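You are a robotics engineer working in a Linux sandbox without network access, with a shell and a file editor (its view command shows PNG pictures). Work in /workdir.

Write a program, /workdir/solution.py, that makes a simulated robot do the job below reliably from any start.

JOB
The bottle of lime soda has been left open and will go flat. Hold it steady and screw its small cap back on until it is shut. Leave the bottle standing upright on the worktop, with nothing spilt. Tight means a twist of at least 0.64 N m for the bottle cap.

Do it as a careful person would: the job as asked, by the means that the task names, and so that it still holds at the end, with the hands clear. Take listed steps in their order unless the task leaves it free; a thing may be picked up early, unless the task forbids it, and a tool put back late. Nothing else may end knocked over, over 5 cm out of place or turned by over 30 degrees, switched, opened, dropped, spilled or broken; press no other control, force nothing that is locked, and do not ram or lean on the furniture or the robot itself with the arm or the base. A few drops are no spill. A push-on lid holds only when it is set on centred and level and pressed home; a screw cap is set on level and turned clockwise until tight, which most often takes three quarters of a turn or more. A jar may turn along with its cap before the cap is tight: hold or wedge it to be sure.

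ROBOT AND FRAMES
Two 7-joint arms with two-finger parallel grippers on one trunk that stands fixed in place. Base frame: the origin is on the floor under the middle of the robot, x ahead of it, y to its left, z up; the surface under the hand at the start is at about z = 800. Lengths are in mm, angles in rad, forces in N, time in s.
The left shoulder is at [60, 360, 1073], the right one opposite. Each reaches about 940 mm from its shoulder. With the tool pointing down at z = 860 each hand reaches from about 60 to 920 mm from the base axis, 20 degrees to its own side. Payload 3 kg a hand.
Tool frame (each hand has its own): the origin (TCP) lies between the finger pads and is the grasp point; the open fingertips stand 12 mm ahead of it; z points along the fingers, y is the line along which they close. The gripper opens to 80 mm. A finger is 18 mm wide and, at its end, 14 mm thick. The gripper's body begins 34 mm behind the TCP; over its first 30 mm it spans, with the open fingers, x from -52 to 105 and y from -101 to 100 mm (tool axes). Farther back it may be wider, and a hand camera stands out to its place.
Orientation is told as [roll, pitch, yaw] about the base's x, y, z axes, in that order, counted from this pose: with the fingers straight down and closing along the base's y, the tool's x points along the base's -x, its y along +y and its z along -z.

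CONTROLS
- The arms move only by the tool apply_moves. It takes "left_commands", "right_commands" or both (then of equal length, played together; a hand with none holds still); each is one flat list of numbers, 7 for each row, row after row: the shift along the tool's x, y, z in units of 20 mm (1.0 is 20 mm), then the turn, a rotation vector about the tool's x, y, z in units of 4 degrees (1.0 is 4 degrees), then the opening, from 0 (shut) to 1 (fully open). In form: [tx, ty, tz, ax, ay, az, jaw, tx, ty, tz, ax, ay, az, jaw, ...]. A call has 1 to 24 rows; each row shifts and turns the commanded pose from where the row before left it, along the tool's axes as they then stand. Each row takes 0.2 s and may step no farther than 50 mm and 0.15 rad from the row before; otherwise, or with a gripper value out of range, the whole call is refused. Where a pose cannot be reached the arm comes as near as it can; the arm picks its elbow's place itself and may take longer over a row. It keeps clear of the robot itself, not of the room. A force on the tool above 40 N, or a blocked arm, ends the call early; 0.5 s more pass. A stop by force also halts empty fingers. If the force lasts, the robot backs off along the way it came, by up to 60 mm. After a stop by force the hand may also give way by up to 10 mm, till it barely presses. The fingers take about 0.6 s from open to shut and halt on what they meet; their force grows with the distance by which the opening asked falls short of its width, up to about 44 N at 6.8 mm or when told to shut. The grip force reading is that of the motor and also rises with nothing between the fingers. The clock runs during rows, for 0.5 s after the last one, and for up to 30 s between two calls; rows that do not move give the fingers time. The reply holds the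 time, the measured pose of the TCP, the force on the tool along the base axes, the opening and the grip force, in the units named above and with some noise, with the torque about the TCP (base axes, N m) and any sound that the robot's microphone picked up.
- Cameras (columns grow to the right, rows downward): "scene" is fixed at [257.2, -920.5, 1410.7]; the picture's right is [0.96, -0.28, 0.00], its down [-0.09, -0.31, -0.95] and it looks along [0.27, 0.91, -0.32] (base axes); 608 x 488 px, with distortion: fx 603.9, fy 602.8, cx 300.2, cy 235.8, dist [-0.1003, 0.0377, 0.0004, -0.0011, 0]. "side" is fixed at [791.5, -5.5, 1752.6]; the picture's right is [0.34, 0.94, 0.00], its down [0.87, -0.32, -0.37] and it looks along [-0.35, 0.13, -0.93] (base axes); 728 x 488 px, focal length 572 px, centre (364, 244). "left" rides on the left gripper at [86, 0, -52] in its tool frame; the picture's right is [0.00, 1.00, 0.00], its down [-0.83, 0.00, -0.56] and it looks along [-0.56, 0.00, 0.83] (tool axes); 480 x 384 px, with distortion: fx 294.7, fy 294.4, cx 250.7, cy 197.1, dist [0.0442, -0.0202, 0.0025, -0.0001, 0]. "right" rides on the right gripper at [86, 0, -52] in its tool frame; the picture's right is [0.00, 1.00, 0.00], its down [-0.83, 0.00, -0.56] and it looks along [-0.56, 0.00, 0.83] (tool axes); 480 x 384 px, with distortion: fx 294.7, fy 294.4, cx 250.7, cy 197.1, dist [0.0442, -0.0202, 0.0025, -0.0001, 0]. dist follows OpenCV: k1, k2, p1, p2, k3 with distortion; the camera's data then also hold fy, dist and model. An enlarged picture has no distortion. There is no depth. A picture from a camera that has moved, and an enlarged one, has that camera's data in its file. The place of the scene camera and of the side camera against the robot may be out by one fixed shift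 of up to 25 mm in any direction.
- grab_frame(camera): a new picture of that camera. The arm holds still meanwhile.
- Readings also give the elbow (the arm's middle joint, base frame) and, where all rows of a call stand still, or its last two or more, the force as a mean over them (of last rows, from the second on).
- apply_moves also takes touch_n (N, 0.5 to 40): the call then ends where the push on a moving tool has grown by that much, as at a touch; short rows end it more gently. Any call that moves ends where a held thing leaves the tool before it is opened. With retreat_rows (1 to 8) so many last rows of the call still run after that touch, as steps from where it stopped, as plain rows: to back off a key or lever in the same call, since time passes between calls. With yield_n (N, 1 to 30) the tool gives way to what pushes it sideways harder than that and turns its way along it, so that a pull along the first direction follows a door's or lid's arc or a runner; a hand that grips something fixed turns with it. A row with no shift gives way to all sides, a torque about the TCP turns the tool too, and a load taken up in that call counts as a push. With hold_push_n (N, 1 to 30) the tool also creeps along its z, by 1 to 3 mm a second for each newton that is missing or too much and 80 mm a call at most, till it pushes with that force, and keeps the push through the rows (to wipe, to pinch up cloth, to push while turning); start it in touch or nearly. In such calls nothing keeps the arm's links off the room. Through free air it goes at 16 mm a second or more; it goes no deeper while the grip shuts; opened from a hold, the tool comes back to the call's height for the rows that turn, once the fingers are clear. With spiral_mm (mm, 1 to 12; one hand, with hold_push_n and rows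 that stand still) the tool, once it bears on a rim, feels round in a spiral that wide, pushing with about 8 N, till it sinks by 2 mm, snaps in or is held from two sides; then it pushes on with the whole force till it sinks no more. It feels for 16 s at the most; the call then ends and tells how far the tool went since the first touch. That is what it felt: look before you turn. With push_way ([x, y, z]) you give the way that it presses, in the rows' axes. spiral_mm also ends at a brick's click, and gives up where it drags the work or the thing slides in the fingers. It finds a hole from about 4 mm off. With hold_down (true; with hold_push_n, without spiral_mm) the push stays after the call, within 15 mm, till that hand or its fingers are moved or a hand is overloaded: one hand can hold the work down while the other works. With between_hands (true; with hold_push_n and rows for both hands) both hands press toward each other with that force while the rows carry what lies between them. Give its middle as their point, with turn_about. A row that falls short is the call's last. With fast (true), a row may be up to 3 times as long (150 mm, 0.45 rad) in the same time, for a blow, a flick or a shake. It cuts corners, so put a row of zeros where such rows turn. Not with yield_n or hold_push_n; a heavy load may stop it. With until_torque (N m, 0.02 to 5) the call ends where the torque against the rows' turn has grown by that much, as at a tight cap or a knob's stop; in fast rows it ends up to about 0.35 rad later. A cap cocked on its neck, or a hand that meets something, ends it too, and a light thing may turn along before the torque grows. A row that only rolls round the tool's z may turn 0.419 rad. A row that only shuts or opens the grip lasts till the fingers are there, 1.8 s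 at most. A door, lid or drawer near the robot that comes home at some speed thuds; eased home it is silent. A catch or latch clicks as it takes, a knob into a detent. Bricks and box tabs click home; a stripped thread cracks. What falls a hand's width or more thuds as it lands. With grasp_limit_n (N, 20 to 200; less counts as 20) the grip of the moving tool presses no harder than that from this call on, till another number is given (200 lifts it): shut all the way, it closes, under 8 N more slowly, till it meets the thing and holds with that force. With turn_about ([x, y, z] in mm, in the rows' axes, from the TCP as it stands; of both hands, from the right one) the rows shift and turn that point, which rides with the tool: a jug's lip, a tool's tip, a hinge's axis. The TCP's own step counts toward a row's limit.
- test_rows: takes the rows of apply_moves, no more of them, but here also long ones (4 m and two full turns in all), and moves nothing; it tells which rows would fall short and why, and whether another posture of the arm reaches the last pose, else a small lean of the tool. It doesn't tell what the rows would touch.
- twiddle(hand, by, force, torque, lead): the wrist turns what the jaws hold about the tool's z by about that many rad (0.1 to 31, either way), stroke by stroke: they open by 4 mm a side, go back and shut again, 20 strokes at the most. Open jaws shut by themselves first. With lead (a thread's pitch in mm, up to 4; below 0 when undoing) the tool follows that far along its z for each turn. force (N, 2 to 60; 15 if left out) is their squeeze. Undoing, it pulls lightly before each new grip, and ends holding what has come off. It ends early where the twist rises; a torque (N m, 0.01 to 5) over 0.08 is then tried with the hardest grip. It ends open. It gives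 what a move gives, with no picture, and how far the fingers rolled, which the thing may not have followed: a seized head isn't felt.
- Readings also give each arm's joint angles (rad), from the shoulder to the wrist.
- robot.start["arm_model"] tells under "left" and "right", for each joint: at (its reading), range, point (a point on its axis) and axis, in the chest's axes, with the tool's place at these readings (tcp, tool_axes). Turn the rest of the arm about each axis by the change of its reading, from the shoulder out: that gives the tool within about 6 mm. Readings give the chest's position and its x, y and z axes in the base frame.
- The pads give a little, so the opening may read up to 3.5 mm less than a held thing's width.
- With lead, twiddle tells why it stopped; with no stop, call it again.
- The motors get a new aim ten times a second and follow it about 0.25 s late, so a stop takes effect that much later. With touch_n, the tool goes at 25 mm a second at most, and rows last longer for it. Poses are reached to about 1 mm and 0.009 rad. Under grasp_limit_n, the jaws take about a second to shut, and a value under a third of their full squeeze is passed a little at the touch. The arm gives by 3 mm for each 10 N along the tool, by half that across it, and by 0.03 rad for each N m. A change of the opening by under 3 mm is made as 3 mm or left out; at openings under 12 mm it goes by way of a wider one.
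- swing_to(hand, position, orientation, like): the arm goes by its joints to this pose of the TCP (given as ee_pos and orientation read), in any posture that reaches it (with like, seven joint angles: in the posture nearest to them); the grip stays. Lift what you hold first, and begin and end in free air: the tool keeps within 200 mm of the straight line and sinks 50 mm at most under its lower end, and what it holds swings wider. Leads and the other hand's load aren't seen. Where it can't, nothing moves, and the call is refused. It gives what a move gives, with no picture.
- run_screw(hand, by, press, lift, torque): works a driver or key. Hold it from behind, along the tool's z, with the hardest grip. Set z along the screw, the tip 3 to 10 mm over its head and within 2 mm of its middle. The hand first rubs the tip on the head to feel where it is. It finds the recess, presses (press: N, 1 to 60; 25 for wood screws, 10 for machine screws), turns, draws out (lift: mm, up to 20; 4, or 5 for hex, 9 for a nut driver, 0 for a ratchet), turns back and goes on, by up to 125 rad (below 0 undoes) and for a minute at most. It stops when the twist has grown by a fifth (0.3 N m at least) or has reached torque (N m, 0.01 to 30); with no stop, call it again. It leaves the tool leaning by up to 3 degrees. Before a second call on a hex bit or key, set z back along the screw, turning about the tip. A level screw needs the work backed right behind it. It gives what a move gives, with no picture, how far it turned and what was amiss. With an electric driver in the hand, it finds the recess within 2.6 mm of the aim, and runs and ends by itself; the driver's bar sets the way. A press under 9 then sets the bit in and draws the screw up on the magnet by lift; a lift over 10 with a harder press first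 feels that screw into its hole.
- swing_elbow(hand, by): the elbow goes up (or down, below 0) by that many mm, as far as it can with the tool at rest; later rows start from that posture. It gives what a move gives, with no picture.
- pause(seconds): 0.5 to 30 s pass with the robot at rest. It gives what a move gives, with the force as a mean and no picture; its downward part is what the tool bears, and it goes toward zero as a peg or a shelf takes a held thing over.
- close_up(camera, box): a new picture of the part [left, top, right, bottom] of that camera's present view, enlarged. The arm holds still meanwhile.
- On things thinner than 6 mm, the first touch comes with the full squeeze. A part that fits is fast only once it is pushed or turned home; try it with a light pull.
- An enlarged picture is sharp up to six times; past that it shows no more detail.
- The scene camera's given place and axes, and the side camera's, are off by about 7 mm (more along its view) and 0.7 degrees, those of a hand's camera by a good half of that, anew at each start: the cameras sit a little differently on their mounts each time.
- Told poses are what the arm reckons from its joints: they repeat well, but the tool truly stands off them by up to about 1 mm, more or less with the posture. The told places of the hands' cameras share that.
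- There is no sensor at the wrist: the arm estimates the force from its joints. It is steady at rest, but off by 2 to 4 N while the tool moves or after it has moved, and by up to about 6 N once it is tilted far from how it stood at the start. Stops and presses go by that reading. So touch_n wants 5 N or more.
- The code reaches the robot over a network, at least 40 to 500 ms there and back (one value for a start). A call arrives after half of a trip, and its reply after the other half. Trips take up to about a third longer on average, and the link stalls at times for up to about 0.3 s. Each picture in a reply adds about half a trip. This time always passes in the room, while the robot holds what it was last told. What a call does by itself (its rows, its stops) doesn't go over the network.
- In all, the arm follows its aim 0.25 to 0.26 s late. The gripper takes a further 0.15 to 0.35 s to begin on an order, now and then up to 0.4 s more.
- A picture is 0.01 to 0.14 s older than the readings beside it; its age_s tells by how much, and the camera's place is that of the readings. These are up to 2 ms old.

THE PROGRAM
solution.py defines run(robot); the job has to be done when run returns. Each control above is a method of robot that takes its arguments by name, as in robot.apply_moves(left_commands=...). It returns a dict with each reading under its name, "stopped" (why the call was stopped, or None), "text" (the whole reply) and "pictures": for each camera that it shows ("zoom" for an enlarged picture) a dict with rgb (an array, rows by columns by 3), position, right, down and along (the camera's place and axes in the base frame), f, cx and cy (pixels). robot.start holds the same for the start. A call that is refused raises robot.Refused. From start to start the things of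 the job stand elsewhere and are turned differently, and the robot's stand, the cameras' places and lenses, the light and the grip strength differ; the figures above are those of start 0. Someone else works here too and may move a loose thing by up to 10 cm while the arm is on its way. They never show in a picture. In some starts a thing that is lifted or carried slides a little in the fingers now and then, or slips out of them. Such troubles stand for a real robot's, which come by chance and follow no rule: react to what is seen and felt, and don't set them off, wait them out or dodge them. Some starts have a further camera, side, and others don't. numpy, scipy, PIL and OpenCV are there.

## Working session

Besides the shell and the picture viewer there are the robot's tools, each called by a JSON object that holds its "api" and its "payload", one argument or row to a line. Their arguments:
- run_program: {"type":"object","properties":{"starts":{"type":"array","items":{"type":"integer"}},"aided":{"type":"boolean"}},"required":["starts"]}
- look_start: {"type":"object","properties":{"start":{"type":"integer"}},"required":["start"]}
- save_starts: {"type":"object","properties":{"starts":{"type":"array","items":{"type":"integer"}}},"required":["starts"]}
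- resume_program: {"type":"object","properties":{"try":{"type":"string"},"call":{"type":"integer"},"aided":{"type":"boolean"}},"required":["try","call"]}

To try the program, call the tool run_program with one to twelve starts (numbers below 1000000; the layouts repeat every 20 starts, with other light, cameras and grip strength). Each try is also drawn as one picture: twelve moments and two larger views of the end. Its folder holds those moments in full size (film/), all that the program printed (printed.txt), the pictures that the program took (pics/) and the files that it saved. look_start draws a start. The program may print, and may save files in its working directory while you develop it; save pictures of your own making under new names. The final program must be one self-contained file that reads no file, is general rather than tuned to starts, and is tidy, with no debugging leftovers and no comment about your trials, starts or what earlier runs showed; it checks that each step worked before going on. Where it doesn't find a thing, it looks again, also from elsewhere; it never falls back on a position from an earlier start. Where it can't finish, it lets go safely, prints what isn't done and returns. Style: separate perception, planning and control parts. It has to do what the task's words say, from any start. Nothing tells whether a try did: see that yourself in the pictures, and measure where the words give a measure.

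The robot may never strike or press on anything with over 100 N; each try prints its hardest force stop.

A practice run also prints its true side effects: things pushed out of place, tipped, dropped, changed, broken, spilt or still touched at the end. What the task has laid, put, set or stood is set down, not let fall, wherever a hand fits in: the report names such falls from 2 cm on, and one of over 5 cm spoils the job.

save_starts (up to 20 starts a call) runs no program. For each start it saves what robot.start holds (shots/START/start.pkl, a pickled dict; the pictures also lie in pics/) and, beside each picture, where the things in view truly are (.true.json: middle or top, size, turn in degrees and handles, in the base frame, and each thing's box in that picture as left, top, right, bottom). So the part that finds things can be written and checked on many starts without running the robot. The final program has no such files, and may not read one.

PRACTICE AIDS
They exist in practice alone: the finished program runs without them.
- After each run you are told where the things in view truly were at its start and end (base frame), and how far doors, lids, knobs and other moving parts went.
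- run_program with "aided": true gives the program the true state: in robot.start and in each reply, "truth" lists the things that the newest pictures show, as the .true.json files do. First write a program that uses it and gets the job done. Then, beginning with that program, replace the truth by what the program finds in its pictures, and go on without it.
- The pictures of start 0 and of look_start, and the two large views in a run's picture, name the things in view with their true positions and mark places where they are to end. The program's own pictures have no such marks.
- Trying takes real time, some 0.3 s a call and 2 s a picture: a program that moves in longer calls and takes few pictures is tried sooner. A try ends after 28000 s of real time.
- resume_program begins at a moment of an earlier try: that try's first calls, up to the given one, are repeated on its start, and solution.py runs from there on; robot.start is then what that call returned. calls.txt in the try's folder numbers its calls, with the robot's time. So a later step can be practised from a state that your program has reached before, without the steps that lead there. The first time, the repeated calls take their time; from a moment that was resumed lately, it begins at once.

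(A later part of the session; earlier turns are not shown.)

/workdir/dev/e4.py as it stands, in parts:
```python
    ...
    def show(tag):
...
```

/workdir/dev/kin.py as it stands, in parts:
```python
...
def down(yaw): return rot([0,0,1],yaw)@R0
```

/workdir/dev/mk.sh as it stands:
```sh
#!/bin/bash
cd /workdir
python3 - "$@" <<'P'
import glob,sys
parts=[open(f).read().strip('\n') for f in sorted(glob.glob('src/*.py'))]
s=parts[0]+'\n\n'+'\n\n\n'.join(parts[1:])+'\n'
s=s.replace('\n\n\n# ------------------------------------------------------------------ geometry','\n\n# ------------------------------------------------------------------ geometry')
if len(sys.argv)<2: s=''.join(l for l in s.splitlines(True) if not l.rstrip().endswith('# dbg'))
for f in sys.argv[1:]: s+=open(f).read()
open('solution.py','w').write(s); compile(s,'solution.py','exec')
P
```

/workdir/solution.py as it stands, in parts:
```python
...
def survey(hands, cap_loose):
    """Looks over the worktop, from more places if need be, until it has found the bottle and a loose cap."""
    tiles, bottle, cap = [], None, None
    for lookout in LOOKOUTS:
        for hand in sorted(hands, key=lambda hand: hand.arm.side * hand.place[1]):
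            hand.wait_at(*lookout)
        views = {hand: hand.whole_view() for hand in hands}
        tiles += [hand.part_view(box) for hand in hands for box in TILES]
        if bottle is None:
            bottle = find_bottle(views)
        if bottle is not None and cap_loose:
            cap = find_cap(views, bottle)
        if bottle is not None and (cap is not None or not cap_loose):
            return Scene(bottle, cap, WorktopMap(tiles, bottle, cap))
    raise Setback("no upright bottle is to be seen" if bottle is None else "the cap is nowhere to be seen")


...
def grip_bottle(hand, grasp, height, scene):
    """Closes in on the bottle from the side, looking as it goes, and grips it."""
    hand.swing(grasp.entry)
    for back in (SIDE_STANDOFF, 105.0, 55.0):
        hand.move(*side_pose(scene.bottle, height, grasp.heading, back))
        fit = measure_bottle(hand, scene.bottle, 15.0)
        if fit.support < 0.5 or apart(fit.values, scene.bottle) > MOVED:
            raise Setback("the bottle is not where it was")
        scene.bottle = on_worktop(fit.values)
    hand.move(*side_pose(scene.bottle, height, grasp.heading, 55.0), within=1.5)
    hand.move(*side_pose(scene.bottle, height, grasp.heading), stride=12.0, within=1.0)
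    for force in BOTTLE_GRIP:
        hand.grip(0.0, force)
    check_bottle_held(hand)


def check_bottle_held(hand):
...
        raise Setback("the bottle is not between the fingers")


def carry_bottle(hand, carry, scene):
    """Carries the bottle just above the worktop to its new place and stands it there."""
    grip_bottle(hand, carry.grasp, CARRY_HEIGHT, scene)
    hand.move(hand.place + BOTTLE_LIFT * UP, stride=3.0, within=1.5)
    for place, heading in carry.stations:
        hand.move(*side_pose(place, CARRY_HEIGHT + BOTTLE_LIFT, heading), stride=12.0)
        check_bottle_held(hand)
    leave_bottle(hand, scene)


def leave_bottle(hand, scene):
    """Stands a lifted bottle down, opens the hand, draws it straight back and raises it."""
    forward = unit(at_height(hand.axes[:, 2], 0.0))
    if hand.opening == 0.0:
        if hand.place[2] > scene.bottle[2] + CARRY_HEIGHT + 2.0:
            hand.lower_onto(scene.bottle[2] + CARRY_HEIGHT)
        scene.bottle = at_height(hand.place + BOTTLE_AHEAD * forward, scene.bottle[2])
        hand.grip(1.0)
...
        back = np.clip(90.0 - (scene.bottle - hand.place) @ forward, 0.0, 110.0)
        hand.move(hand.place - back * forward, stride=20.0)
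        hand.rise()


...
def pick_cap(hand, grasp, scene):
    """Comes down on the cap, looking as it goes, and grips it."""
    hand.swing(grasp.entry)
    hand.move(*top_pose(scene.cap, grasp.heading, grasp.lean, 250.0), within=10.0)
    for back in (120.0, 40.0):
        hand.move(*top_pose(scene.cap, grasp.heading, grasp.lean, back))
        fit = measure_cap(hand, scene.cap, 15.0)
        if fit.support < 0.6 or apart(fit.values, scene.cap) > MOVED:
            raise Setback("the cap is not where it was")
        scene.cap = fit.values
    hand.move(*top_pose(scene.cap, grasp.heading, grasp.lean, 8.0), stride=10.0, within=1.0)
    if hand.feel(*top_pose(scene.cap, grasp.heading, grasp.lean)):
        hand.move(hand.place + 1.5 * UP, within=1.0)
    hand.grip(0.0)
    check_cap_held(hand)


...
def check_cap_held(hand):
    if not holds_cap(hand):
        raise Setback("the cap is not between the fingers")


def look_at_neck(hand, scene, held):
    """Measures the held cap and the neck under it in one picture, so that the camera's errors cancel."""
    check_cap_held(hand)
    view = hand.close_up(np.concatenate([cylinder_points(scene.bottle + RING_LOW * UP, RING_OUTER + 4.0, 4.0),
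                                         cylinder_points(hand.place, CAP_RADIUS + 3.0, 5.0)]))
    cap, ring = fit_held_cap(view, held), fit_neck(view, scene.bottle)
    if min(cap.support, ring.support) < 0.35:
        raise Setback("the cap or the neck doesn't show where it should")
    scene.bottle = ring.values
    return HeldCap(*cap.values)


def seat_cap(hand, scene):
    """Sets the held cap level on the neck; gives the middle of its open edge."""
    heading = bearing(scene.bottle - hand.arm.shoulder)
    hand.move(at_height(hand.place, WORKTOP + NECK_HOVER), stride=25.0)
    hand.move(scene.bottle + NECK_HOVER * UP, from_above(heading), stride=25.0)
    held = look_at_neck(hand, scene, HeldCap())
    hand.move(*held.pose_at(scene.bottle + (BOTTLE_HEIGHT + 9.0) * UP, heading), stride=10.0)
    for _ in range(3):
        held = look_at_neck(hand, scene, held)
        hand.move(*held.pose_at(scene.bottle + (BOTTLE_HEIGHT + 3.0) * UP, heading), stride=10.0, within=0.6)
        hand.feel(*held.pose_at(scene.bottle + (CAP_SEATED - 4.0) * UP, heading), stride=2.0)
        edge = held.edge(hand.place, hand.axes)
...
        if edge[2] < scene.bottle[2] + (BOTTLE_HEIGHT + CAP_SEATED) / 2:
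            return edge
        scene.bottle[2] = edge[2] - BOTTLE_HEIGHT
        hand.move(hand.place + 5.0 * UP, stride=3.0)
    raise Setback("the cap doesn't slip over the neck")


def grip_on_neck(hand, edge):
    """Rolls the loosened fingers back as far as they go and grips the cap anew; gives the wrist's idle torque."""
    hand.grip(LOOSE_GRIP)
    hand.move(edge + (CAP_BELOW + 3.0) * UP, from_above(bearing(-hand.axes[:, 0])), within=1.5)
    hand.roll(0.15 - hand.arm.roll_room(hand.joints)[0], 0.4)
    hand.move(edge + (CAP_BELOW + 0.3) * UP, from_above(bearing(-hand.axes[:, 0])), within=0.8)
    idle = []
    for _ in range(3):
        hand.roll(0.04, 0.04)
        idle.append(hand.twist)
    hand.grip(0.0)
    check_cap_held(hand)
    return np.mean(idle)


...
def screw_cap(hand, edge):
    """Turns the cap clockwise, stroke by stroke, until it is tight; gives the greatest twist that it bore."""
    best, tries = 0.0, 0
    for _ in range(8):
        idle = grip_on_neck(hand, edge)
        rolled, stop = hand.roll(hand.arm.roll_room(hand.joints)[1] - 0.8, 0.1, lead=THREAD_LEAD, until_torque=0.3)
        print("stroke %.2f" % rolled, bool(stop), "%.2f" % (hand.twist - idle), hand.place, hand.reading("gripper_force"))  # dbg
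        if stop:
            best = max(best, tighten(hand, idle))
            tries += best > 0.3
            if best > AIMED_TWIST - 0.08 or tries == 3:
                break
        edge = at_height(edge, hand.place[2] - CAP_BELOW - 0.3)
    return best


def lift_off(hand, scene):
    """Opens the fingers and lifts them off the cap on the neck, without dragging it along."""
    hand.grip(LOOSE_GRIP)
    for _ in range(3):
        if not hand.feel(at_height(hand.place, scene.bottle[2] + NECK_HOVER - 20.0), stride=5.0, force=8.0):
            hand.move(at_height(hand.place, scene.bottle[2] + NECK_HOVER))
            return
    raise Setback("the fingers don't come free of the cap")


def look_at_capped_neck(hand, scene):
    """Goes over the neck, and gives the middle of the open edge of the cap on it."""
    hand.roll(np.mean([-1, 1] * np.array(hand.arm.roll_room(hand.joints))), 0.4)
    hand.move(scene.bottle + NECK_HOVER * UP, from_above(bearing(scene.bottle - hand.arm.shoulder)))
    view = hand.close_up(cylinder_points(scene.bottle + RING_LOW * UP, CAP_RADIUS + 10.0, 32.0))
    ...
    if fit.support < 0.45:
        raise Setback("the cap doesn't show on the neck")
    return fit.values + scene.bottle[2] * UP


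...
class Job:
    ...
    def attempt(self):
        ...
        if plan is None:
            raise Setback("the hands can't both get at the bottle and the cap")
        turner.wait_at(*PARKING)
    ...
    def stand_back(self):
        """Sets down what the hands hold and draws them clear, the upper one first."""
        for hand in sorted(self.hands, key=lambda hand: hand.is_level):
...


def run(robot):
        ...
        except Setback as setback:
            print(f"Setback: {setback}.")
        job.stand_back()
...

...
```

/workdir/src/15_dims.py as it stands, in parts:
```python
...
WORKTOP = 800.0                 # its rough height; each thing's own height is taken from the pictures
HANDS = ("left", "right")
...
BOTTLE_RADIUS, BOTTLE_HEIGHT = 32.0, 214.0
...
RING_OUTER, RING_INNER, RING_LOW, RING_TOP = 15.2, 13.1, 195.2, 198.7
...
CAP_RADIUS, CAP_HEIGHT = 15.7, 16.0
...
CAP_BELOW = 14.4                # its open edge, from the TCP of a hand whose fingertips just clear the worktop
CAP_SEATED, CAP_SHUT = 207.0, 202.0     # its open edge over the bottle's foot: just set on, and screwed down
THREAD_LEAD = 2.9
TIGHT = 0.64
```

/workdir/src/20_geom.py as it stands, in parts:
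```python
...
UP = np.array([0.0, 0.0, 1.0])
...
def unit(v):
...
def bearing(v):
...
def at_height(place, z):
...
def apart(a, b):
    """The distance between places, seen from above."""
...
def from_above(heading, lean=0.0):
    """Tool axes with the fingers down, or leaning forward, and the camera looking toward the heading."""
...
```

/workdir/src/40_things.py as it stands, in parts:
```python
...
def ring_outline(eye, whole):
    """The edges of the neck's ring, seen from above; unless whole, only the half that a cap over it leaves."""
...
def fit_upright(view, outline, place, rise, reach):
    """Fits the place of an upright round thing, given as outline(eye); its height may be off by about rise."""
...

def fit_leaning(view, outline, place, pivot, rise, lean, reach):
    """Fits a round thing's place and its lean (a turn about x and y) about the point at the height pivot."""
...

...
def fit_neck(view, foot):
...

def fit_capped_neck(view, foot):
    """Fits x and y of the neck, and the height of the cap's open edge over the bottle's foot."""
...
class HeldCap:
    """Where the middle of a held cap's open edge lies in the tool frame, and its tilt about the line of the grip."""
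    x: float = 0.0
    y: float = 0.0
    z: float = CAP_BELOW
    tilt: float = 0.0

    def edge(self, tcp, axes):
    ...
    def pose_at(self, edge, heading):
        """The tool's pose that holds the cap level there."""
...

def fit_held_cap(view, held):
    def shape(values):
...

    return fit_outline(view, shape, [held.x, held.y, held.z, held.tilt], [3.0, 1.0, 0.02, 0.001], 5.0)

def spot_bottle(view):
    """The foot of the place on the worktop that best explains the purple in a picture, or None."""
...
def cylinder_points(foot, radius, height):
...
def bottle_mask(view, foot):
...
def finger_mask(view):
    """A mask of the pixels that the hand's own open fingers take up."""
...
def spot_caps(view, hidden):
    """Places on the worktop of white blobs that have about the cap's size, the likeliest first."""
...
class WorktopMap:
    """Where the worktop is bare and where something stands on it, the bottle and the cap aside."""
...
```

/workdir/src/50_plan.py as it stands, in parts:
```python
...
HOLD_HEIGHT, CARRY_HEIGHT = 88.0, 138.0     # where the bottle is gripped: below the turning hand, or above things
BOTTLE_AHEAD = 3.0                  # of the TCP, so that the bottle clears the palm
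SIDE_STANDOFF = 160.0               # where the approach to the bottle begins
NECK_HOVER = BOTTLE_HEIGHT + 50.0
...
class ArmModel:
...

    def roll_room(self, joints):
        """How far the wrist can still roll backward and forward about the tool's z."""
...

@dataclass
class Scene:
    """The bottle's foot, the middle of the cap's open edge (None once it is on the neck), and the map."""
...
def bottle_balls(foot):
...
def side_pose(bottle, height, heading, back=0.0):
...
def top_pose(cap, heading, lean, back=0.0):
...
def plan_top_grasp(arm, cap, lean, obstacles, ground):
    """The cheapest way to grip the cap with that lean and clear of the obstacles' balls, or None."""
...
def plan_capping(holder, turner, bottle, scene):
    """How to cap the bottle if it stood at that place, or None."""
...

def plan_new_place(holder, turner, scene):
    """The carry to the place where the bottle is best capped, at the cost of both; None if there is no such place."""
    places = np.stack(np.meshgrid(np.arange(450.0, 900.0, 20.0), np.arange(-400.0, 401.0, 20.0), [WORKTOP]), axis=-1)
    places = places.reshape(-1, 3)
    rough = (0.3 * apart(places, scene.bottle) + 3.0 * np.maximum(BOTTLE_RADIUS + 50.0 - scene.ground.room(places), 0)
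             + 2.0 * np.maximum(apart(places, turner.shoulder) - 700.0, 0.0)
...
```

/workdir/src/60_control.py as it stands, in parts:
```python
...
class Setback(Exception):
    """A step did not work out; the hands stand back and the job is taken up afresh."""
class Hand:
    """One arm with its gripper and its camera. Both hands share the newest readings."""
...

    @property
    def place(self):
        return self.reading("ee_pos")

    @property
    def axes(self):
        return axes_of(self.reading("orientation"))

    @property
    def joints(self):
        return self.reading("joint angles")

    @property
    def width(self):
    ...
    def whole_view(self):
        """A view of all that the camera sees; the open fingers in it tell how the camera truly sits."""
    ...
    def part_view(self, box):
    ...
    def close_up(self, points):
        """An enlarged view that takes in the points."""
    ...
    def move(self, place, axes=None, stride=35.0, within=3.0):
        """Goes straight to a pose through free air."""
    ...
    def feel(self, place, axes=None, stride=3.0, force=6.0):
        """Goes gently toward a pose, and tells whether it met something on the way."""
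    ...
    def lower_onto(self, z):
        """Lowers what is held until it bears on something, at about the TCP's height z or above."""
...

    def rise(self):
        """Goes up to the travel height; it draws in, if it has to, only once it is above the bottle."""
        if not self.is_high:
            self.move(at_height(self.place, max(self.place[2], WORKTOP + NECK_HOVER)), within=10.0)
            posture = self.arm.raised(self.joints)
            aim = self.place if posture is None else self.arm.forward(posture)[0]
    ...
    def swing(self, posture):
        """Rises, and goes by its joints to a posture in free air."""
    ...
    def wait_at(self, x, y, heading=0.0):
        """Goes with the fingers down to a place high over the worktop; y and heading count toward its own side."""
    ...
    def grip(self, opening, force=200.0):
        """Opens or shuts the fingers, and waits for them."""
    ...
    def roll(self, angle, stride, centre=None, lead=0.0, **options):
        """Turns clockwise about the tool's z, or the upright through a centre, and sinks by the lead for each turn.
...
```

```bash
cd /workdir; cat > src/70_job.py <<'E'
# ------------------------------------------------------------------ the job: looking

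LOOKOUTS = ((560.0, 230.0, 0.0), (470.0, 330.0, -0.6), (600.0, 200.0, 0.6), (400.0, 200.0, 0.0), (680.0, 260.0, -0.3))
PARKING = (420.0, 440.0)
TILES = ((0, 0, 260, 208), (220, 0, 480, 208), (0, 176, 260, 384), (220, 176, 480, 384))
MOVED = 25.0            # a thing found farther than this from its place calls for a new plan


def on_worktop(place):
    """A measured place, put on the worktop unless it is farther from it than measuring errs."""
    return at_height(place, WORKTOP) if abs(place[2] - WORKTOP) < 3.0 else place


def measure_bottle(hand, guess, reach):
    view = hand.close_up(cylinder_points(guess + 75.0 * UP, BOTTLE_RADIUS + reach, 70.0))
    return fit_upright(view, label_outline, guess, 3.0, reach)


def measure_cap(hand, guess, reach):
    view = hand.close_up(cylinder_points(guess, CAP_RADIUS + reach, CAP_HEIGHT))
    return fit_upright(view, cap_outline, guess, 0.02, reach)


def view_neck(hand, bottle):
    return hand.close_up(cylinder_points(bottle + RING_LOW * UP, CAP_RADIUS + 10.0, 32.0))


def find_bottle(views):
    """The bottle's foot and whether the cap is on its neck, from the whole views and closer looks; or None."""
    guesses = {hand: spot_bottle(view) for hand, view in views.items()}
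    fits = {hand: measure_bottle(hand, guess, 20.0) for hand, guess in guesses.items() if guess is not None}
    for hand in sorted(fits, key=lambda hand: -fits[hand].support):
        if fits[hand].support > 0.4:
            foot = at_height(fits[hand].values, WORKTOP)
            view = view_neck(hand, foot)
            bare, capped = fit_neck(view, foot, whole=True), fit_capped_neck(view, foot)
            print("neck %.2f %.2f %.2f" % (fits[hand].support, bare.support, capped.support))  # dbg
            if max(bare.support, capped.support) > 0.6:
                return foot, capped.support > bare.support
    return None


def find_cap(views, bottle):
    """The loose cap's place, from the hands' whole views and closer looks; None if it doesn't show."""
    fits = []
    for hand, view in views.items():
        hidden = finger_mask(view) | bottle_mask(view, bottle)
        for guess in spot_caps(view, hidden)[:3]:
            fits.append(measure_cap(hand, guess, 12.0))
    best = max(fits, key=lambda fit: fit.support, default=None)
    return best.values if best and best.support > 0.7 else None


def survey(hands):
    """Looks over the worktop, from more places if need be, until it has found the bottle and the cap."""
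    tiles, found = [], None
    for lookout in LOOKOUTS:
        for hand in sorted(hands, key=lambda hand: hand.arm.side * hand.place[1]):
            hand.wait_at(*lookout)
        views = {hand: hand.whole_view() for hand in hands}
        tiles += [hand.part_view(box) for hand in hands for box in TILES]
        found = find_bottle(views) or found
        if found:
            bottle, capped = found
            cap = None if capped else find_cap(views, bottle)
            if capped or cap is not None:
                return Scene(bottle, cap, WorktopMap(tiles, bottle, cap))
    raise Setback("the cap is nowhere to be seen" if found else "no upright bottle is to be seen")


# ------------------------------------------------------------------ the job: the bottle

BOTTLE_GRIP = 26.0      # a harder squeeze dents the thin wall
BOTTLE_LIFT = 9.0


def look_at_bottle(hand, scene):
    fit = measure_bottle(hand, scene.bottle, 15.0)
    if fit.support < 0.5 or apart(fit.values, scene.bottle) > MOVED:
        raise Setback("the bottle doesn't stand where it did")
    scene.bottle = on_worktop(fit.values)


def check_bottle_held(hand):
    if abs(hand.width - 2 * BOTTLE_RADIUS + 6.0) > 8.0:
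        raise Setback("the bottle is not between the fingers")


def grip_bottle(hand, grasp, height, scene):
    """Closes in on the bottle from the side, looking as it goes, and grips it."""
    hand.swing(grasp.entry)
    for back in (SIDE_STANDOFF, 105.0, 55.0):
        hand.move(*side_pose(scene.bottle, height, grasp.heading, back))
        look_at_bottle(hand, scene)
    hand.move(*side_pose(scene.bottle, height, grasp.heading, 55.0), within=1.5)
    hand.move(*side_pose(scene.bottle, height, grasp.heading), stride=12.0, within=1.0)
    hand.grip(0.0, BOTTLE_GRIP)
    check_bottle_held(hand)


def carry_bottle(hand, carry, scene):
    """Carries the bottle just above the worktop to its new place and stands it there."""
    grip_bottle(hand, carry.grasp, CARRY_HEIGHT, scene)
    hand.move(hand.place + BOTTLE_LIFT * UP, stride=3.0, within=1.5)
    for place, heading in carry.stations:
        hand.move(*side_pose(place, CARRY_HEIGHT + BOTTLE_LIFT, heading), stride=12.0)
        check_bottle_held(hand)
    leave_bottle(hand, scene)


def leave_bottle(hand, scene):
    """Stands a lifted bottle down, opens the hand, draws it straight back and raises it."""
    forward = unit(at_height(hand.axes[:, 2], 0.0))
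    if hand.opening == 0.0:
        if hand.place[2] > scene.bottle[2] + CARRY_HEIGHT + 2.0:
            hand.lower_onto(scene.bottle[2] + CARRY_HEIGHT)
        scene.bottle = at_height(hand.place + BOTTLE_AHEAD * forward, scene.bottle[2])
        hand.grip(1.0)
    if not hand.is_high:
        back = np.clip(90.0 - (scene.bottle - hand.place) @ forward, 0.0, 110.0)
        hand.move(hand.place - back * forward, stride=20.0)
        hand.rise()


# ------------------------------------------------------------------ the job: the cap

LOOSE_GRIP = 0.6        # the opening at which the fingers roll freely round the cap
AIMED_TWIST, SURE_TWIST = TIGHT + 0.22, TIGHT + 0.14    # with a margin for the rough torque reading


def holds_cap(hand):
    return hand.opening == 0.0 and abs(hand.width - 2 * CAP_RADIUS + 1.5) < 3.5


def check_cap_held(hand):
    if not holds_cap(hand):
        raise Setback("the cap is not between the fingers")


def pick_cap(hand, grasp, scene):
    """Comes down on the cap, looking as it goes, and grips it."""
    hand.swing(grasp.entry)
    hand.move(*top_pose(scene.cap, grasp.heading, grasp.lean, 250.0), within=10.0)
    for back in (120.0, 40.0):
        hand.move(*top_pose(scene.cap, grasp.heading, grasp.lean, back))
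        fit = measure_cap(hand, scene.cap, 15.0)
        if fit.support < 0.6 or apart(fit.values, scene.cap) > MOVED:
            raise Setback("the cap doesn't lie where it did")
        scene.cap = fit.values
    hand.move(*top_pose(scene.cap, grasp.heading, grasp.lean, 8.0), stride=10.0, within=1.0)
    if hand.feel(*top_pose(scene.cap, grasp.heading, grasp.lean)):
        hand.move(hand.place + 1.5 * UP, within=1.0)
    hand.grip(0.0)
    check_cap_held(hand)


def put_cap_down(hand, scene):
    """Sets the held cap down on a bare place within easy reach."""
    scene.cap = plan_cap_place(hand.arm, hand.place, scene)
    hand.draw_back()
    hand.move(at_height(scene.cap, hand.place[2]), within=10.0)
    hand.move(scene.cap + (CAP_BELOW + 20.0) * UP)
    hand.lower_onto(scene.cap[2] + CAP_BELOW)
    hand.grip(1.0)


def hover_over_neck(hand, scene):
    hand.draw_back()
    hand.move(scene.bottle + NECK_HOVER * UP, from_above(bearing(scene.bottle - hand.arm.shoulder)), stride=25.0)


def look_at_neck(hand, scene):
    """Measures the held cap and the neck under it in one picture, so that the camera's errors cancel."""
    check_cap_held(hand)
    view = hand.close_up(np.concatenate([cylinder_points(scene.bottle + RING_LOW * UP, RING_OUTER + 4.0, 4.0),
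                                         cylinder_points(hand.place, CAP_RADIUS + 4.0, 5.0)]))
    cap, ring = fit_held_cap(view), fit_neck(view, scene.bottle)
    if min(cap.support, ring.support) < 0.45:
        raise Setback("the cap or the neck doesn't show where it should")
    scene.bottle = ring.values
    return HeldCap(*cap.values)


def seat_cap(hand, scene):
    """Sets the held cap level on the neck and starts its thread; gives the middle of its open edge."""
    heading = bearing(scene.bottle - hand.arm.shoulder)
    hover_over_neck(hand, scene)
    held = look_at_neck(hand, scene)
    hand.move(*held.pose_at(scene.bottle + (BOTTLE_HEIGHT + 9.0) * UP, heading), stride=10.0)
    for attempt in range(3):
        held = look_at_neck(hand, scene)
        hand.move(*held.pose_at(scene.bottle + (BOTTLE_HEIGHT + 3.0) * UP, heading), stride=10.0, within=0.6)
        hand.feel(*held.pose_at(scene.bottle + (CAP_SEATED - 4.0) * UP, heading), stride=2.0)
        edge = held.edge(hand.place, hand.axes)
        print("seat", edge - scene.bottle, np.array(list(vars(held).values())))  # dbg
        if edge[2] < scene.bottle[2] + (BOTTLE_HEIGHT + CAP_SEATED) / 2:
            scene.cap = None
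            hand.roll(1.2, 0.1, edge, hold_push_n=5.0)
            return at_height(scene.bottle, edge[2])
        scene.bottle[2] = edge[2] - BOTTLE_HEIGHT
        hand.move(hand.place + 7.0 * UP, stride=4.0)
    raise Setback("the cap doesn't slip over the neck")


def grip_on_neck(hand, edge):
    """Rolls the loosened fingers back as far as they go and grips the cap anew; gives the wrist's idle torque."""
    hand.grip(LOOSE_GRIP)
    hand.move(edge + (CAP_BELOW + 3.0) * UP, from_above(hand.heading), stride=15.0, within=1.5)
    hand.roll(0.15 - hand.roll_room[0], 0.4)
    hand.move(edge + CAP_BELOW * UP, from_above(hand.heading), within=0.8)
    idle = []
    for _ in range(4):
        hand.roll(0.04, 0.04)
        idle.append(hand.twist)
    hand.grip(0.0)
    check_cap_held(hand)
    return np.mean(idle)


def tighten(hand, idle):
    """Turns on in small steps until the twist is high or has proved a passing one; gives the most that was borne.

    The cap or the bottle may slide for a while before the fingers bite again, so a falling twist doesn't end it.
    """
    twists, most = [0.0, 0.0], 0.0
    while most < AIMED_TWIST and hand.roll_room[1] > 0.1 and len(twists) < (10 if most < 0.22 else 50):
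        hand.roll(0.04, 0.04)
        twists.append(hand.twist - idle)
        most = max(most, np.mean(twists[-3:]))
    print("twists", *("%d" % (100 * t) for t in twists[2:]), "idle %.2f" % idle)  # dbg
    return most


def screw_cap(hand, edge):
    """Turns the cap clockwise, stroke by stroke, until it is tight; gives the greatest twist that it bore."""
    most, rounds = 0.0, 0
    for _ in range(8):
        idle = grip_on_neck(hand, edge)
        rolled, stop = hand.roll(hand.roll_room[1] - 0.8, 0.1, lead=THREAD_LEAD, until_torque=0.35)
        print("stroke %.2f" % rolled, int(bool(stop)), "%.2f" % (hand.twist - idle), hand.place[2], end="; ")  # dbg
        if stop:
            most = max(most, tighten(hand, idle))
            rounds += most > 0.4
            if most > AIMED_TWIST or rounds == 3:
                break
        edge = at_height(edge, hand.place[2] - CAP_BELOW)
    return most


def lift_off(hand, scene):
    """Opens the fingers and lifts them off the cap on the neck, without dragging it along."""
    hand.grip(LOOSE_GRIP)
    for _ in range(3):
        if not hand.feel(at_height(hand.place, scene.bottle[2] + NECK_HOVER - 20.0), stride=5.0, force=8.0):
            hand.draw_back()
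            return
    raise Setback("the fingers don't come free of the cap")


def look_at_capped_neck(hand, scene):
    """Goes over the neck, and gives the middle of the open edge of the cap on it."""
    hand.roll((hand.roll_room[1] - hand.roll_room[0]) / 2, 0.4)
    hover_over_neck(hand, scene)
    fit = fit_capped_neck(view_neck(hand, scene.bottle), scene.bottle)
    print("capped", fit.values, round(fit.support, 2))  # dbg
    if fit.support < 0.5:
        raise Setback("the cap doesn't show on the neck")
    return fit.values + scene.bottle[2] * UP


# ------------------------------------------------------------------ the job: its course

class Job:
    def __init__(self, robot):
        readings = dict(robot.start)
        self.hands = [Hand(robot, readings, name) for name in HANDS]
        self.scene = None
        self.tight = False

    def make_room(self, holder, turner):
        """Brings the cap and the bottle within good reach if they aren't; gives the plan for the capping."""
        scene = self.scene
        fetch = None if scene.cap is None else plan_fetch(turner.arm, scene)
        if fetch:
            holder.wait_at(*PARKING)
            pick_cap(turner, fetch, scene)
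            put_cap_down(turner, scene)
        plan = plan_capping(holder.arm, turner.arm, scene.bottle, scene)
        carry = plan_new_place(holder.arm, turner.arm, scene) if plan is None or plan.cost > 80.0 else None
        print("plan", scene.bottle[:2], scene.cap, plan and round(plan.cost), carry and (round(carry.cost), int(carry.arm.side), carry.stations[-1][0][:2]))  # dbg
        if carry and (plan is None or carry.cost < plan.cost):
            carrier, idle = (holder, turner) if carry.arm is holder.arm else (turner, holder)
            idle.wait_at(*PARKING)
            carry_bottle(carrier, carry, scene)
            plan = plan_capping(holder.arm, turner.arm, scene.bottle, scene)
        if plan is None:
            raise Setback("the hands can't both get at the bottle and the cap")
        return plan

    def cap_bottle(self):
        scene = self.scene
        work = scene.bottle if scene.cap is None else scene.cap
        turner, holder = sorted(self.hands, key=lambda hand: apart(hand.arm.shoulder, work))
        plan = self.make_room(holder, turner)
        turner.wait_at(*PARKING)
        grip_bottle(holder, plan.hold, HOLD_HEIGHT, scene)
        if scene.cap is None:
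            turner.swing(plan.pick.entry)
            edge = look_at_capped_neck(turner, scene)
        else:
            pick_cap(turner, plan.pick, scene)
            edge = seat_cap(turner, scene)
        twist = screw_cap(turner, edge)
        lift_off(turner, scene)
        edge = look_at_capped_neck(turner, scene)
        print("twist %.2f" % twist, holder.width)  # dbg
        if edge[2] > scene.bottle[2] + (CAP_SHUT + CAP_SEATED) / 2:
            raise Setback("the cap has not gone down its thread")
        if twist < SURE_TWIST:
            raise Setback("the cap is not surely tight")
        self.tight = True

    def stand_back(self):
        """Sets down what the hands hold and draws them clear, the upper one first."""
        for hand in sorted(self.hands, key=lambda hand: hand.is_level):
            if hand.is_level:
                leave_bottle(hand, self.scene)
            elif not hand.is_high:
                if self.scene.cap is not None and holds_cap(hand):
                    put_cap_down(hand, self.scene)
                elif self.scene.cap is None and hand.place[2] < self.scene.bottle[2] + NECK_HOVER - 20.0:
                    lift_off(hand, self.scene)
                hand.grip(1.0)
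                hand.wait_at(*PARKING)


def run(robot):
    job = Job(robot)
    for _ in range(4):
        try:
            job.scene = survey(job.hands)
            job.cap_bottle()
        except Setback as setback:
            print(f"Setback: {setback}.")
        job.stand_back()
        if job.tight:
            return
E
python3 - <<'E'
def sub(f,a,b):
    s=open(f).read(); assert a in s,(f,a); open(f,'w').write(s.replace(a,b))
f='src/15_dims.py'
sub(f,'CAP_SEATED, CAP_SHUT = 207.0, 202.0','CAP_SEATED, CAP_SHUT = 206.5, 201.0')
f='src/40_things.py'
s=open(f).read(); a=s.index('def fit_leaning'); b=s.index('def fit_capped_neck')
s=s[:a]+'''def fit_neck(view, foot, whole=False):
    return fit_upright(view, lambda eye: ring_outline(eye, whole), foot, 0.02, 6.0)


'''+s[b:]
open(f,'w').write(s)
sub(f,'def fit_held_cap(view, held):','def fit_held_cap(view):')
sub(f,'[held.x, held.y, held.z, held.tilt], [3.0, 1.0, 0.02, 0.001], 5.0)','[0.0, 0.0, CAP_BELOW, 0.0], [3.0, 1.0, 2.0, 0.1], 6.0)')
sub(f,'''    x: float = 0.0
    y: float = 0.0
    z: float = CAP_BELOW
    tilt: float = 0.0
''','''    x: float
    y: float
    z: float
    tilt: float
''')
f='src/50_plan.py'
s=open(f).read(); a=s.index('    def roll_room'); b=s.index('@dataclass\nclass Scene')
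open(f,'w').write(s[:a].rstrip('\n')+'\n\n\n'+s[b:])
sub(f,'''    places = np.stack(np.meshgrid(np.arange(450.0, 900.0, 20.0), np.arange(-400.0, 401.0, 20.0), [WORKTOP]), axis=-1)
    places = places.reshape(-1, 3)
''','''    places = worktop_places()
''')
sub(f,'''def plan_new_place(''','''def worktop_places():
    across, along = np.arange(450.0, 900.0, 20.0), np.arange(-400.0, 401.0, 20.0)
    return np.stack(np.meshgrid(across, along, [WORKTOP]), axis=-1).reshape(-1, 3)


def plan_new_place(''')
open(f,'a').write('''

def plan_fetch(arm, scene):
    """A leaning grasp for a cap that lies too far off for a hand that comes straight down; else None."""
    nothing = bottle_balls(arm.shoulder * [-1.0, -1.0, 0.0])
    if plan_top_grasp(arm, scene.cap, 0.0, nothing, scene.ground):
        return None
    grasps = (plan_top_grasp(arm, scene.cap, lean, bottle_balls(scene.bottle), scene.ground) for lean in (0.3, 0.5, 0.7))
    return next(filter(None, grasps), None)


def plan_cap_place(arm, near, scene):
    """A bare place for the cap near the given one, in the arm's easy reach and on its side of the bottle."""
    places = worktop_places()
    costs = (0.3 * apart(places, near) + 5.0 * np.maximum(60.0 - scene.ground.room(places), 0.0)
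             + 2.0 * np.maximum(apart(places, arm.shoulder) - 690.0, 0.0)
             + 2.0 * np.maximum(180.0 - arm.side * (places[:, 1] - scene.bottle[1]), 0.0))
    return places[np.argmin(costs)]
''')
f='src/60_control.py'
sub(f,'''    @property
    def is_level''','''    @property
    def heading(self):
        """Where the camera looks, for a hand whose fingers point down."""
        return bearing(-self.axes[:, 0])

    @property
    def roll_room(self):
        """How far the wrist can still roll backward and forward about the tool's z."""
        room = self.joints[6] - self.arm.low[6], self.arm.high[6] - self.joints[6]
        return room if self.arm.roll_sense > 0 else room[::-1]

    @property
    def is_level''')
sub(f,'''    def rise(self):''','''    def draw_back(self):
        """Goes above the bottle's height: a level hand straight up, another one back along its fingers."""
        out = UP if self.is_level else -self.axes[:, 2]
        self.move(self.place + out / out[2] * max(WORKTOP + NECK_HOVER - self.place[2], 0.0), stride=25.0, within=10.0)

    def rise(self):''')
sub(f,'''            self.move(at_height(self.place, max(self.place[2], WORKTOP + NECK_HOVER)), within=10.0)
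''','''            self.draw_back()
''')
E
dev/mk.sh dev/tail.py
```

```text
(no output)
```

{"api": "run_program", "payload": {
  "starts": [3,5,6,7,9,10,11,12],
  "aided": true
}}

```text
start 3: the program ran to its end; ended at 151 s after 225 calls; force stops 0; side effects: soda bottle tipped; spilled 342 ml or g; soda bottle was pushed out of place; something was spilt; picture: runs/019_start3/film.png
truly, at the start (base frame, mm): bottle of lime soda middle [611.0, -67.0, 907.0], turned -18.0 degrees
truly, at the end (base frame, mm): bottle of lime soda middle [691.0, 112.0, 832.0], turned 13.0 degrees; glass mug middle [866.0, 216.0, 847.0], turned 118.0 degrees; bottle cap middle [730.0, -80.0, 808.0], turned 0.0 degrees
truly, parts that move: top drawer slides from 0 (shut) to 360 (open) mm: 0 at the start, 0 to 0 on the way, 0 at the end; kettle switch turns from 0 (shut) to 14 (open) degrees: 0 at the start, 0 to 0 on the way, 0 at the end; kitchen scale tare button slides from 0 (shut) to 2 (open) mm: -0 at the start, -0 to -0 on the way, -0 at the end
neck 0.90 1.00 0.64
plan [608.42 -69.02] [728.06 -82.26 800.  ] None (78, 1, array([630.,  60.]))
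Setback: the bottle doesn't stand where it did.
Setback: no upright bottle is to be seen.
Setback: no upright bottle is to be seen.
Setback: no upright bottle is to be seen.

start 5: the program ran to its end; ended at 191 s after 132 calls; force stops 0; side effects: none; picture: runs/019_start5/film.png
truly, at the start (base frame, mm): bottle of lime soda middle [582.0, 60.0, 907.0], turned 5.0 degrees
truly, at the end (base frame, mm): bottle of lime soda middle [584.0, 61.0, 907.0], turned -6.0 degrees; bottle cap middle [584.0, 61.0, 1010.0], turned 103.0 degrees
truly, parts that move: kitchen scale tare button slides from 0 (shut) to 2 (open) mm: -0 at the start, -0 to -0 on the way, -0 at the end; kettle switch turns from 0 (shut) to 14 (open) degrees: 0 at the start, 0 to 0 on the way, 0 at the end; electric kettle lid turns from 0 (shut) to 82 (open) degrees: -0 at the start, -0 to -0 on the way, -0 at the end; top drawer slides from 0 (shut) to 360 (open) mm: 0 at the start, 0 to 0 on the way, 0 at the end; middle drawer slides from 0 (shut) to 360 (open) mm: 0 at the start, 0 to 0 on the way, 0 at the end
neck 0.84 0.99 0.56
plan [579.65  60.97] [727.5  -79.71 800.  ] 17 None
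seat [ -0.56   0.31 206.22] [-0.24 -0.04 15.88  0.  ]
stroke 2.98 1 0.07 1019.2; twists 15 6 5 11 10 13 5 5 idle -0.03
stroke 4.25 0 -0.07 1016.4; stroke 1.53 1 -0.32 1015.5; twists 6 34 43 40 53 69 74 72 78 90 73 80 82 76 85 96 109 idle -0.05
capped [584.9   61.32 200.29] 0.94
twist 0.97 56.9

start 6: the program ran to its end; ended at 231 s after 149 calls; force stops 0; side effects: none; picture: runs/019_start6/film.png
truly, at the start (base frame, mm): bottle of lime soda middle [917.0, 135.0, 907.0], turned 179.0 degrees
truly, at the end (base frame, mm): bottle of lime soda middle [629.0, 117.0, 907.0], turned 131.0 degrees; bottle cap middle [629.0, 117.0, 1010.0], turned 119.0 degrees
truly, parts that move: kitchen scale tare button slides from 0 (shut) to 2 (open) mm: -0 at the start, -0 to -0 on the way, -0 at the end; kettle switch turns from 0 (shut) to 14 (open) degrees: 0 at the start, 0 to 0 on the way, 0 at the end; electric kettle lid turns from 0 (shut) to 82 (open) degrees: -0 at the start, -0 to -0 on the way, -0 at the end; dial turns from 0 (shut) to 355 (open) degrees: 0 at the start, 0 to 0 on the way, 0 at the end; top drawer slides from 0 (shut) to 360 (open) mm: 0 at the start, 0 to 0 on the way, 0 at the end; middle drawer slides from 0 (shut) to 360 (open) mm: 0 at the start, 0 to 0 on the way, 0 at the end
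neck 0.99 0.64 0.28
plan [911.05 132.63] [728.16 -32.83 800.  ] None (159, 1, array([630., 120.]))
seat [  0.07   0.48 205.76] [-0.86  0.   15.74 -0.  ]
stroke 3.63 1 -0.17 1017.9; twists -11 -1 3 12 -4 -1 9 -4 idle 0.07
stroke 4.21 0 0.04 1016.7; stroke 0.92 1 -0.40 1016.3; twists 0 17 29 44 55 62 57 68 68 58 55 52 70 87 91 98 idle 0.07
capped [629.86 117.41 200.44] 0.95
twist 0.92 56.6

start 7: the program ran to its end; ended at 189 s after 136 calls; force stops 0; side effects: none; picture: runs/019_start7/film.png
truly, at the start (base frame, mm): bottle of lime soda middle [639.0, 160.0, 907.0], turned -74.0 degrees; bottle cap middle [730.0, -130.0, 808.0], turned 0.0 degrees
truly, at the end (base frame, mm): bottle of lime soda middle [632.0, 104.0, 907.0], turned -81.0 degrees; bottle cap middle [632.0, 104.0, 1010.0], turned 115.0 degrees
truly, parts that move: kitchen scale tare button slides from 0 (shut) to 2 (open) mm: -0 at the start, -0 to -0 on the way, -0 at the end; kettle switch turns from 0 (shut) to 14 (open) degrees: 0 at the start, 0 to 0 on the way, 0 at the end; top drawer slides from 0 (shut) to 360 (open) mm: 0 at the start, 0 to 0 on the way, 0 at the end; middle drawer slides from 0 (shut) to 360 (open) mm: 0 at the start, 0 to 0 on the way, 0 at the end
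neck 0.82 0.97 0.56
plan [635.6  158.85] [ 726.34 -133.45  800.  ] None (49, -1, array([630., 100.]))
seat [ -0.11  -0.05 206.08] [-1.19 -0.02 15.62 -0.01]
stroke 4.18 0 0.16 1018.9; stroke 4.18 0 -0.18 1017.8; stroke 0.74 1 -0.32 1018.0; twists 0 40 65 72 81 84 88 89 idle 0.06
capped [633.7  104.39 200.35] 0.91
twist 0.87 56.3

start 9: the program ran to its end; ended at 229 s after 191 calls; force stops 0; side effects: soda bottle was pushed out of place; soda bottle is still touched; picture: runs/019_start9/film.png
truly, at the start (base frame, mm): bottle of lime soda middle [577.0, 159.0, 907.0], turned -161.0 degrees; bottle cap middle [730.0, -80.0, 808.0], turned 0.0 degrees
truly, at the end (base frame, mm): bottle of lime soda middle [504.0, 216.0, 1239.0], turned -167.0 degrees; bottle cap middle [505.0, 216.0, 1342.0], turned 106.0 degrees
truly, parts that move: kitchen scale tare button slides from 0 (shut) to 2 (open) mm: -0 at the start, -0 to -0 on the way, -0 at the end; kettle switch turns from 0 (shut) to 14 (open) degrees: 0 at the start, 0 to 0 on the way, 0 at the end; top drawer slides from 0 (shut) to 360 (open) mm: 0 at the start, 0 to 0 on the way, 0 at the end; middle drawer slides from 0 (shut) to 360 (open) mm: 0 at the start, 0 to 0 on the way, 0 at the end
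neck 0.95 1.00 0.37
plan [574.92 153.83] [727.92 -78.35 800.  ] 49 None
Setback: the right hand was stopped in row 10 (right hand): the held thing left the tool; the commanded pose is now the measured one.
neck 0.88 0.99 0.72
plan [574.43 161.79] [727.65 -78.81 800.  ] 53 None
seat [  0.28  -0.48 206.24] [-0.86  0.03 14.76 -0.  ]
stroke 4.16 0 0.14 1018.0; stroke 4.18 0 -0.03 1015.9; stroke 0.61 1 -0.06 1015.6; twists 32 44 41 45 57 39 33 48 72 33 56 90 99 91 idle 0.16
capped [572.13 161.72 201.49] 1.0
twist 0.94 62.4

start 10: the program ran to its end; ended at 207 s after 234 calls; force stops 0; side effects: soda bottle tipped; spilled 342 ml or g; soda bottle was pushed out of place; something was spilt; picture: runs/019_start10/film.png
truly, at the start (base frame, mm): bottle of lime soda middle [642.0, 165.0, 907.0], turned -12.0 degrees
truly, at the end (base frame, mm): bottle of lime soda middle [638.0, -138.0, 832.0], turned -23.0 degrees; glass mug middle [816.0, 216.0, 847.0], turned 118.0 degrees
truly, parts that move: kettle switch turns from 0 (shut) to 14 (open) degrees: 0 at the start, 0 to 0 on the way, 0 at the end; top drawer slides from 0 (shut) to 360 (open) mm: 0 at the start, 0 to 0 on the way, 0 at the end; kitchen scale tare button slides from 0 (shut) to 2 (open) mm: -0 at the start, -0 to -0 on the way, -0 at the end; electric kettle lid turns from 0 (shut) to 82 (open) degrees: -0 at the start, -0 to -0 on the way, -0 at the end; middle drawer slides from 0 (shut) to 360 (open) mm: 0 at the start, 0 to 0 on the way, 0 at the end
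neck 0.91 1.00 0.55
plan [640.25 164.92] [678.73 -80.77 800.  ] None (51, -1, array([590., 160.]))
Setback: the right hand was stopped in row 7 (right hand): the held thing left the tool; the commanded pose is now the measured one.
neck 0.90 1.00 0.59
plan [589.96 162.78] [639.78  39.94 800.  ] None (172, -1, array([ 650., -120.]))
Setback: the bottle doesn't stand where it did.
Setback: no upright bottle is to be seen.
Setback: no upright bottle is to be seen.

start 11: the program ran to its end; ended at 180 s after 131 calls; force stops 0; side effects: none; picture: runs/019_start11/film.png
truly, at the start (base frame, mm): bottle of lime soda middle [655.0, 157.0, 907.0], turned 71.0 degrees; bottle cap middle [730.0, -80.0, 808.0], turned 0.0 degrees
truly, at the end (base frame, mm): bottle of lime soda middle [630.0, 140.0, 907.0], turned 72.0 degrees; bottle cap middle [630.0, 140.0, 1010.0], turned 114.0 degrees
truly, parts that move: top drawer slides from 0 (shut) to 360 (open) mm: 0 at the start, 0 to 0 on the way, 0 at the end; kitchen scale tare button slides from 0 (shut) to 2 (open) mm: -0 at the start, -0 to -0 on the way, -0 at the end; kettle switch turns from 0 (shut) to 14 (open) degrees: 0 at the start, 0 to 0 on the way, 0 at the end; electric kettle lid turns from 0 (shut) to 82 (open) degrees: -0 at the start, -0 to -0 on the way, -0 at the end; middle drawer slides from 0 (shut) to 360 (open) mm: 0 at the start, 0 to 0 on the way, 0 at the end
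neck 0.95 1.00 0.61
plan [653.86 158.42] [729.2  -80.16 800.  ] None (54, -1, array([630., 140.]))
seat [ -0.31   0.07 206.31] [-1.25  0.11 14.89 -0.  ]
stroke 4.24 0 0.03 1019.0; stroke 4.21 0 0.16 1017.3; stroke 0.61 1 -0.23 1017.8; twists 20 66 73 85 94 102 idle -0.13
capped [631.18 141.03 200.09] 0.93
twist 0.95 55.9

start 12: the program ran to its end; ended at 200 s after 138 calls; force stops 0; side effects: none; picture: runs/019_start12/film.png
truly, at the start (base frame, mm): bottle of lime soda middle [761.0, 122.0, 907.0], turned -121.0 degrees
truly, at the end (base frame, mm): bottle of lime soda middle [633.0, 121.0, 907.0], turned -109.0 degrees; bottle cap middle [633.0, 121.0, 1010.0], turned 126.0 degrees
truly, parts that move: top drawer slides from 0 (shut) to 360 (open) mm: 0 at the start, 0 to 0 on the way, 0 at the end; kettle switch turns from 0 (shut) to 14 (open) degrees: 0 at the start, 0 to 0 on the way, 0 at the end; electric kettle lid turns from 0 (shut) to 82 (open) degrees: -0 at the start, -0 to -0 on the way, -0 at the end; kitchen scale tare button slides from 0 (shut) to 2 (open) mm: -0 at the start, -0 to -0 on the way, -0 at the end; middle drawer slides from 0 (shut) to 360 (open) mm: 0 at the start, 0 to 0 on the way, 0 at the end
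neck 0.81 1.00 0.66
plan [757.18 121.32] [728.19 -30.02 800.  ] None (82, -1, array([630., 120.]))
seat [  0.22   0.09 206.11] [-1.19 -0.02 15.47 -0.01]
stroke 4.20 0 0.06 1018.5; stroke 4.20 0 0.09 1017.4; stroke 0.69 1 -0.58 1017.7; twists -4 32 56 62 76 80 87 86 91 idle 0.05
capped [634.01 121.95 200.08] 0.95
twist 0.88 56.7
```

```bash
cd /workdir; python3 dev/calls.py 019_start3 19 48 | cut -c1-235 | sed 's/<<module>//; s/part_view<close_up<//' | grep -v "part_view<survey"
```

```text
19 close_up measure_cap [('bottle o', [611.0, -67.0, 907.0], -18.0, 0)]
      fit fit_upright measure_cap [726.91 -81.18 800.  ] 1.0
20 close_up measure_cap [('bottle o', [611.0, -67.0, 907.0], -18.0, 0)]
      fit fit_upright measure_cap [ 491.38 -523.01  800.  ] 0.17
21 13.3 r swing<wait_at<make_room 0 {} [419.8, -440.9, 1220.2] [0.0, 0.0, -0.002] F [2.4, -4.5, -2.1] T [0.45, 0.49, 0.05] w 80.0 0.0   
22 17.7 l swing<grip_bottle<carry_bottle 0 {} [547.3, 82.0, 1219.8] [-2.751, 1.569, -0.797] F [-0.9, -0.7, -0.3] T [0.6, -0.27, -0.08] w 80.0 0.2   
23 20.3 l move<grip_bottle<carry_bottle 9 {} [547.0, 83.3, 937.5] [-2.744, 1.567, -0.792] F [-0.4, -0.5, -1.0] T [0.51, -0.26, 0.15] w 80.0 0.0   
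24 close_up measure_bottle [('bottle o', [611.0, -67.0, 907.0], -18.0, 0), ('bottle c', [730.0, -80.0, 808.0], 0.0, 0)]
      fit fit_upright measure_bottle [612.26 -64.31 800.74] 0.97
25 21.8 l move<grip_bottle<carry_bottle 2 {} [571.6, 35.9, 938.6] [-3.009, 1.569, -1.056] F [-1.3, -0.5, -1.0] T [0.63, -0.34, 0.15] w 80.0 0.1   
26 close_up measure_bottle [('bottle o', [611.0, -67.0, 907.0], -18.0, 0), ('bottle c', [730.0, -80.0, 808.0], 0.0, 0)]
      fit fit_upright measure_bottle [612.39 -64.93 800.78] 0.94
27 23.2 l move<grip_bottle<carry_bottle 2 {} [591.0, -11.4, 937.7] [-2.901, 1.567, -0.95] F [-1.2, -0.3, 0.1] T [0.48, -0.31, 0.05] w 80.0 0.0   
28 close_up measure_bottle [('bottle o', [611.0, -67.0, 907.0], -18.0, 0), ('bottle c', [730.0, -80.0, 808.0], 0.0, 0)]
      fit fit_upright measure_bottle [612.17 -65.16 800.63] 0.95
29 25.3 l move<grip_bottle<carry_bottle 5 {} [611.3, -62.1, 937.3] [-2.913, 1.571, -0.96] F [-1.2, -0.9, 0.4] T [0.64, -0.41, -0.06] w 80.0 0.1   
30 27.1 l grip<grip_bottle<carry_bottle 1 {'grasp_limit_n': 26.0} [611.2, -63.0, 937.9] [1.997, 1.569, -2.333] F [-2.4, -0.9, 1.5] T [0.66, -0.3, -0.11] w 58.0 21.0   
31 27.9 l grip<grip_bottle<carry_bottle 1 {} [610.8, -62.8, 937.8] [2.677, 1.571, -1.653] F [-1.9, -0.8, 0.1] T [0.57, -0.32, -0.08] w 57.6 21.8   
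32 29.1 l move<carry_bottle<make_room 3 {} [611.3, -62.8, 947.4] [2.388, 1.571, -1.944] F [-1.0, -0.7, -5.0] T [0.87, -0.19, -0.17] w 57.6 22.2   
33 30.8 l move<carry_bottle<make_room 2 {} [618.1, -42.1, 948.9] [1.799, 1.567, -2.532] F [-1.7, -2.0, 2.7] T [0.67, -0.12, -0.05] w 57.6 21.9   
34 33.2 l move<carry_bottle<make_room 9 {} [627.8, 63.5, 945.0] [1.494, 1.567, -2.832] F [-0.6, -1.4, -2.2] T [0.51, -0.18, 0.08] w 56.8 22.8   
35 34.4 l feel<lower_onto<leave_bottle 4 {'touch_n': 6.0} [627.6, 63.3, 945.1] [0.832, 1.567, 2.789] F [-1.7, -0.5, -0.6] T [0.58, -0.06, 0.0] w 56.8 22.7  stopped in row 3 (left hand): the force on the tool changed by as much as was a
36 35.6 l grip<leave_bottle<carry_bottle 1 {'grasp_limit_n': 200.0} [627.6, 63.5, 945.1] [0.902, 1.567, 2.859] F [-0.9, -0.1, -0.5] T [0.6, -0.15, 0.05] w 80.0 0.0   
37 36.4 l grip<leave_bottle<carry_bottle 1 {} [627.6, 63.5, 945.1] [0.92, 1.567, 2.878] F [-0.9, 0.0, -0.5] T [0.58, -0.16, 0.06] w 80.0 0.0   
38 38.0 l move<leave_bottle<carry_bottle 5 {} [595.4, 145.0, 944.6] [0.646, 1.567, 2.604] F [-0.5, 1.9, -0.9] T [0.59, -0.15, -0.01] w 80.0 0.0   
39 39.8 l move<draw_back<rise 5 {} [594.7, 144.1, 1064.8] [0.705, 1.565, 2.662] F [-0.6, -0.8, -0.5] T [0.56, -0.2, -0.03] w 80.0 0.1   
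40 41.4 l move<rise<leave_bottle 5 {} [593.9, 143.9, 1220.1] [0.115, 1.569, 2.072] F [-1.2, -0.2, -0.7] T [0.55, -0.35, -0.11] w 80.0 0.0   
41 42.7 l swing<grip_bottle<cap_bottle 0 {} [567.2, 211.8, 1220.3] [-1.611, 1.571, 0.349] F [-0.9, -0.4, -0.2] T [0.56, -0.23, -0.09] w 80.0 0.1   
42 45.5 l move<grip_bottle<cap_bottle 10 {} [566.7, 211.1, 887.4] [-2.461, 1.571, -0.506] F [-1.2, 0.0, 0.4] T [0.65, -0.4, 0.0] w 80.0 0.0   
43 close_up measure_bottle [('bottle o', [691.0, 112.0, 832.0], 13.0, 90), ('bottle c', [730.0, -80.0, 808.0], 0.0, 0)]
      fit fit_upright measure_bottle [628.42  64.61 796.54] 0.09
44 48.1 l move<draw_back<rise 8 {} [567.2, 211.8, 1064.7] [0.409, 1.571, 2.365] F [-0.9, -0.2, -0.5] T [0.66, -0.28, 0.1] w 80.0 0.1   
45 49.9 l move<rise<leave_bottle 5 {} [566.8, 211.2, 1220.4] [-0.321, 1.571, 1.635] F [-0.5, -0.2, -0.1] T [0.49, -0.29, -0.01] w 80.0 0.2   
46 53.3 l swing<wait_at<survey 0 {} [559.8, 230.3, 1220.3] [0.001, 0.0, -0.004] F [0.2, -1.5, -0.9] T [0.22, 0.25, -0.01] w 80.0 0.0   
47 55.8 r swing<wait_at<survey 0 {} [559.4, -230.2, 1219.9] [0.0, 0.0, 0.0] F [1.0, -2.1, 0.2] T [0.25, 0.16, -0.19] w 80.0 0.2   
48 grab_frame whole_view<survey [('bottle o', [691.0, 112.0, 832.0], 13.0, 90)]
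      fit fit_mount_error whole_view [ 0.06  0.02 -0.02 -0.    0.   -0.  ] 0.89
```

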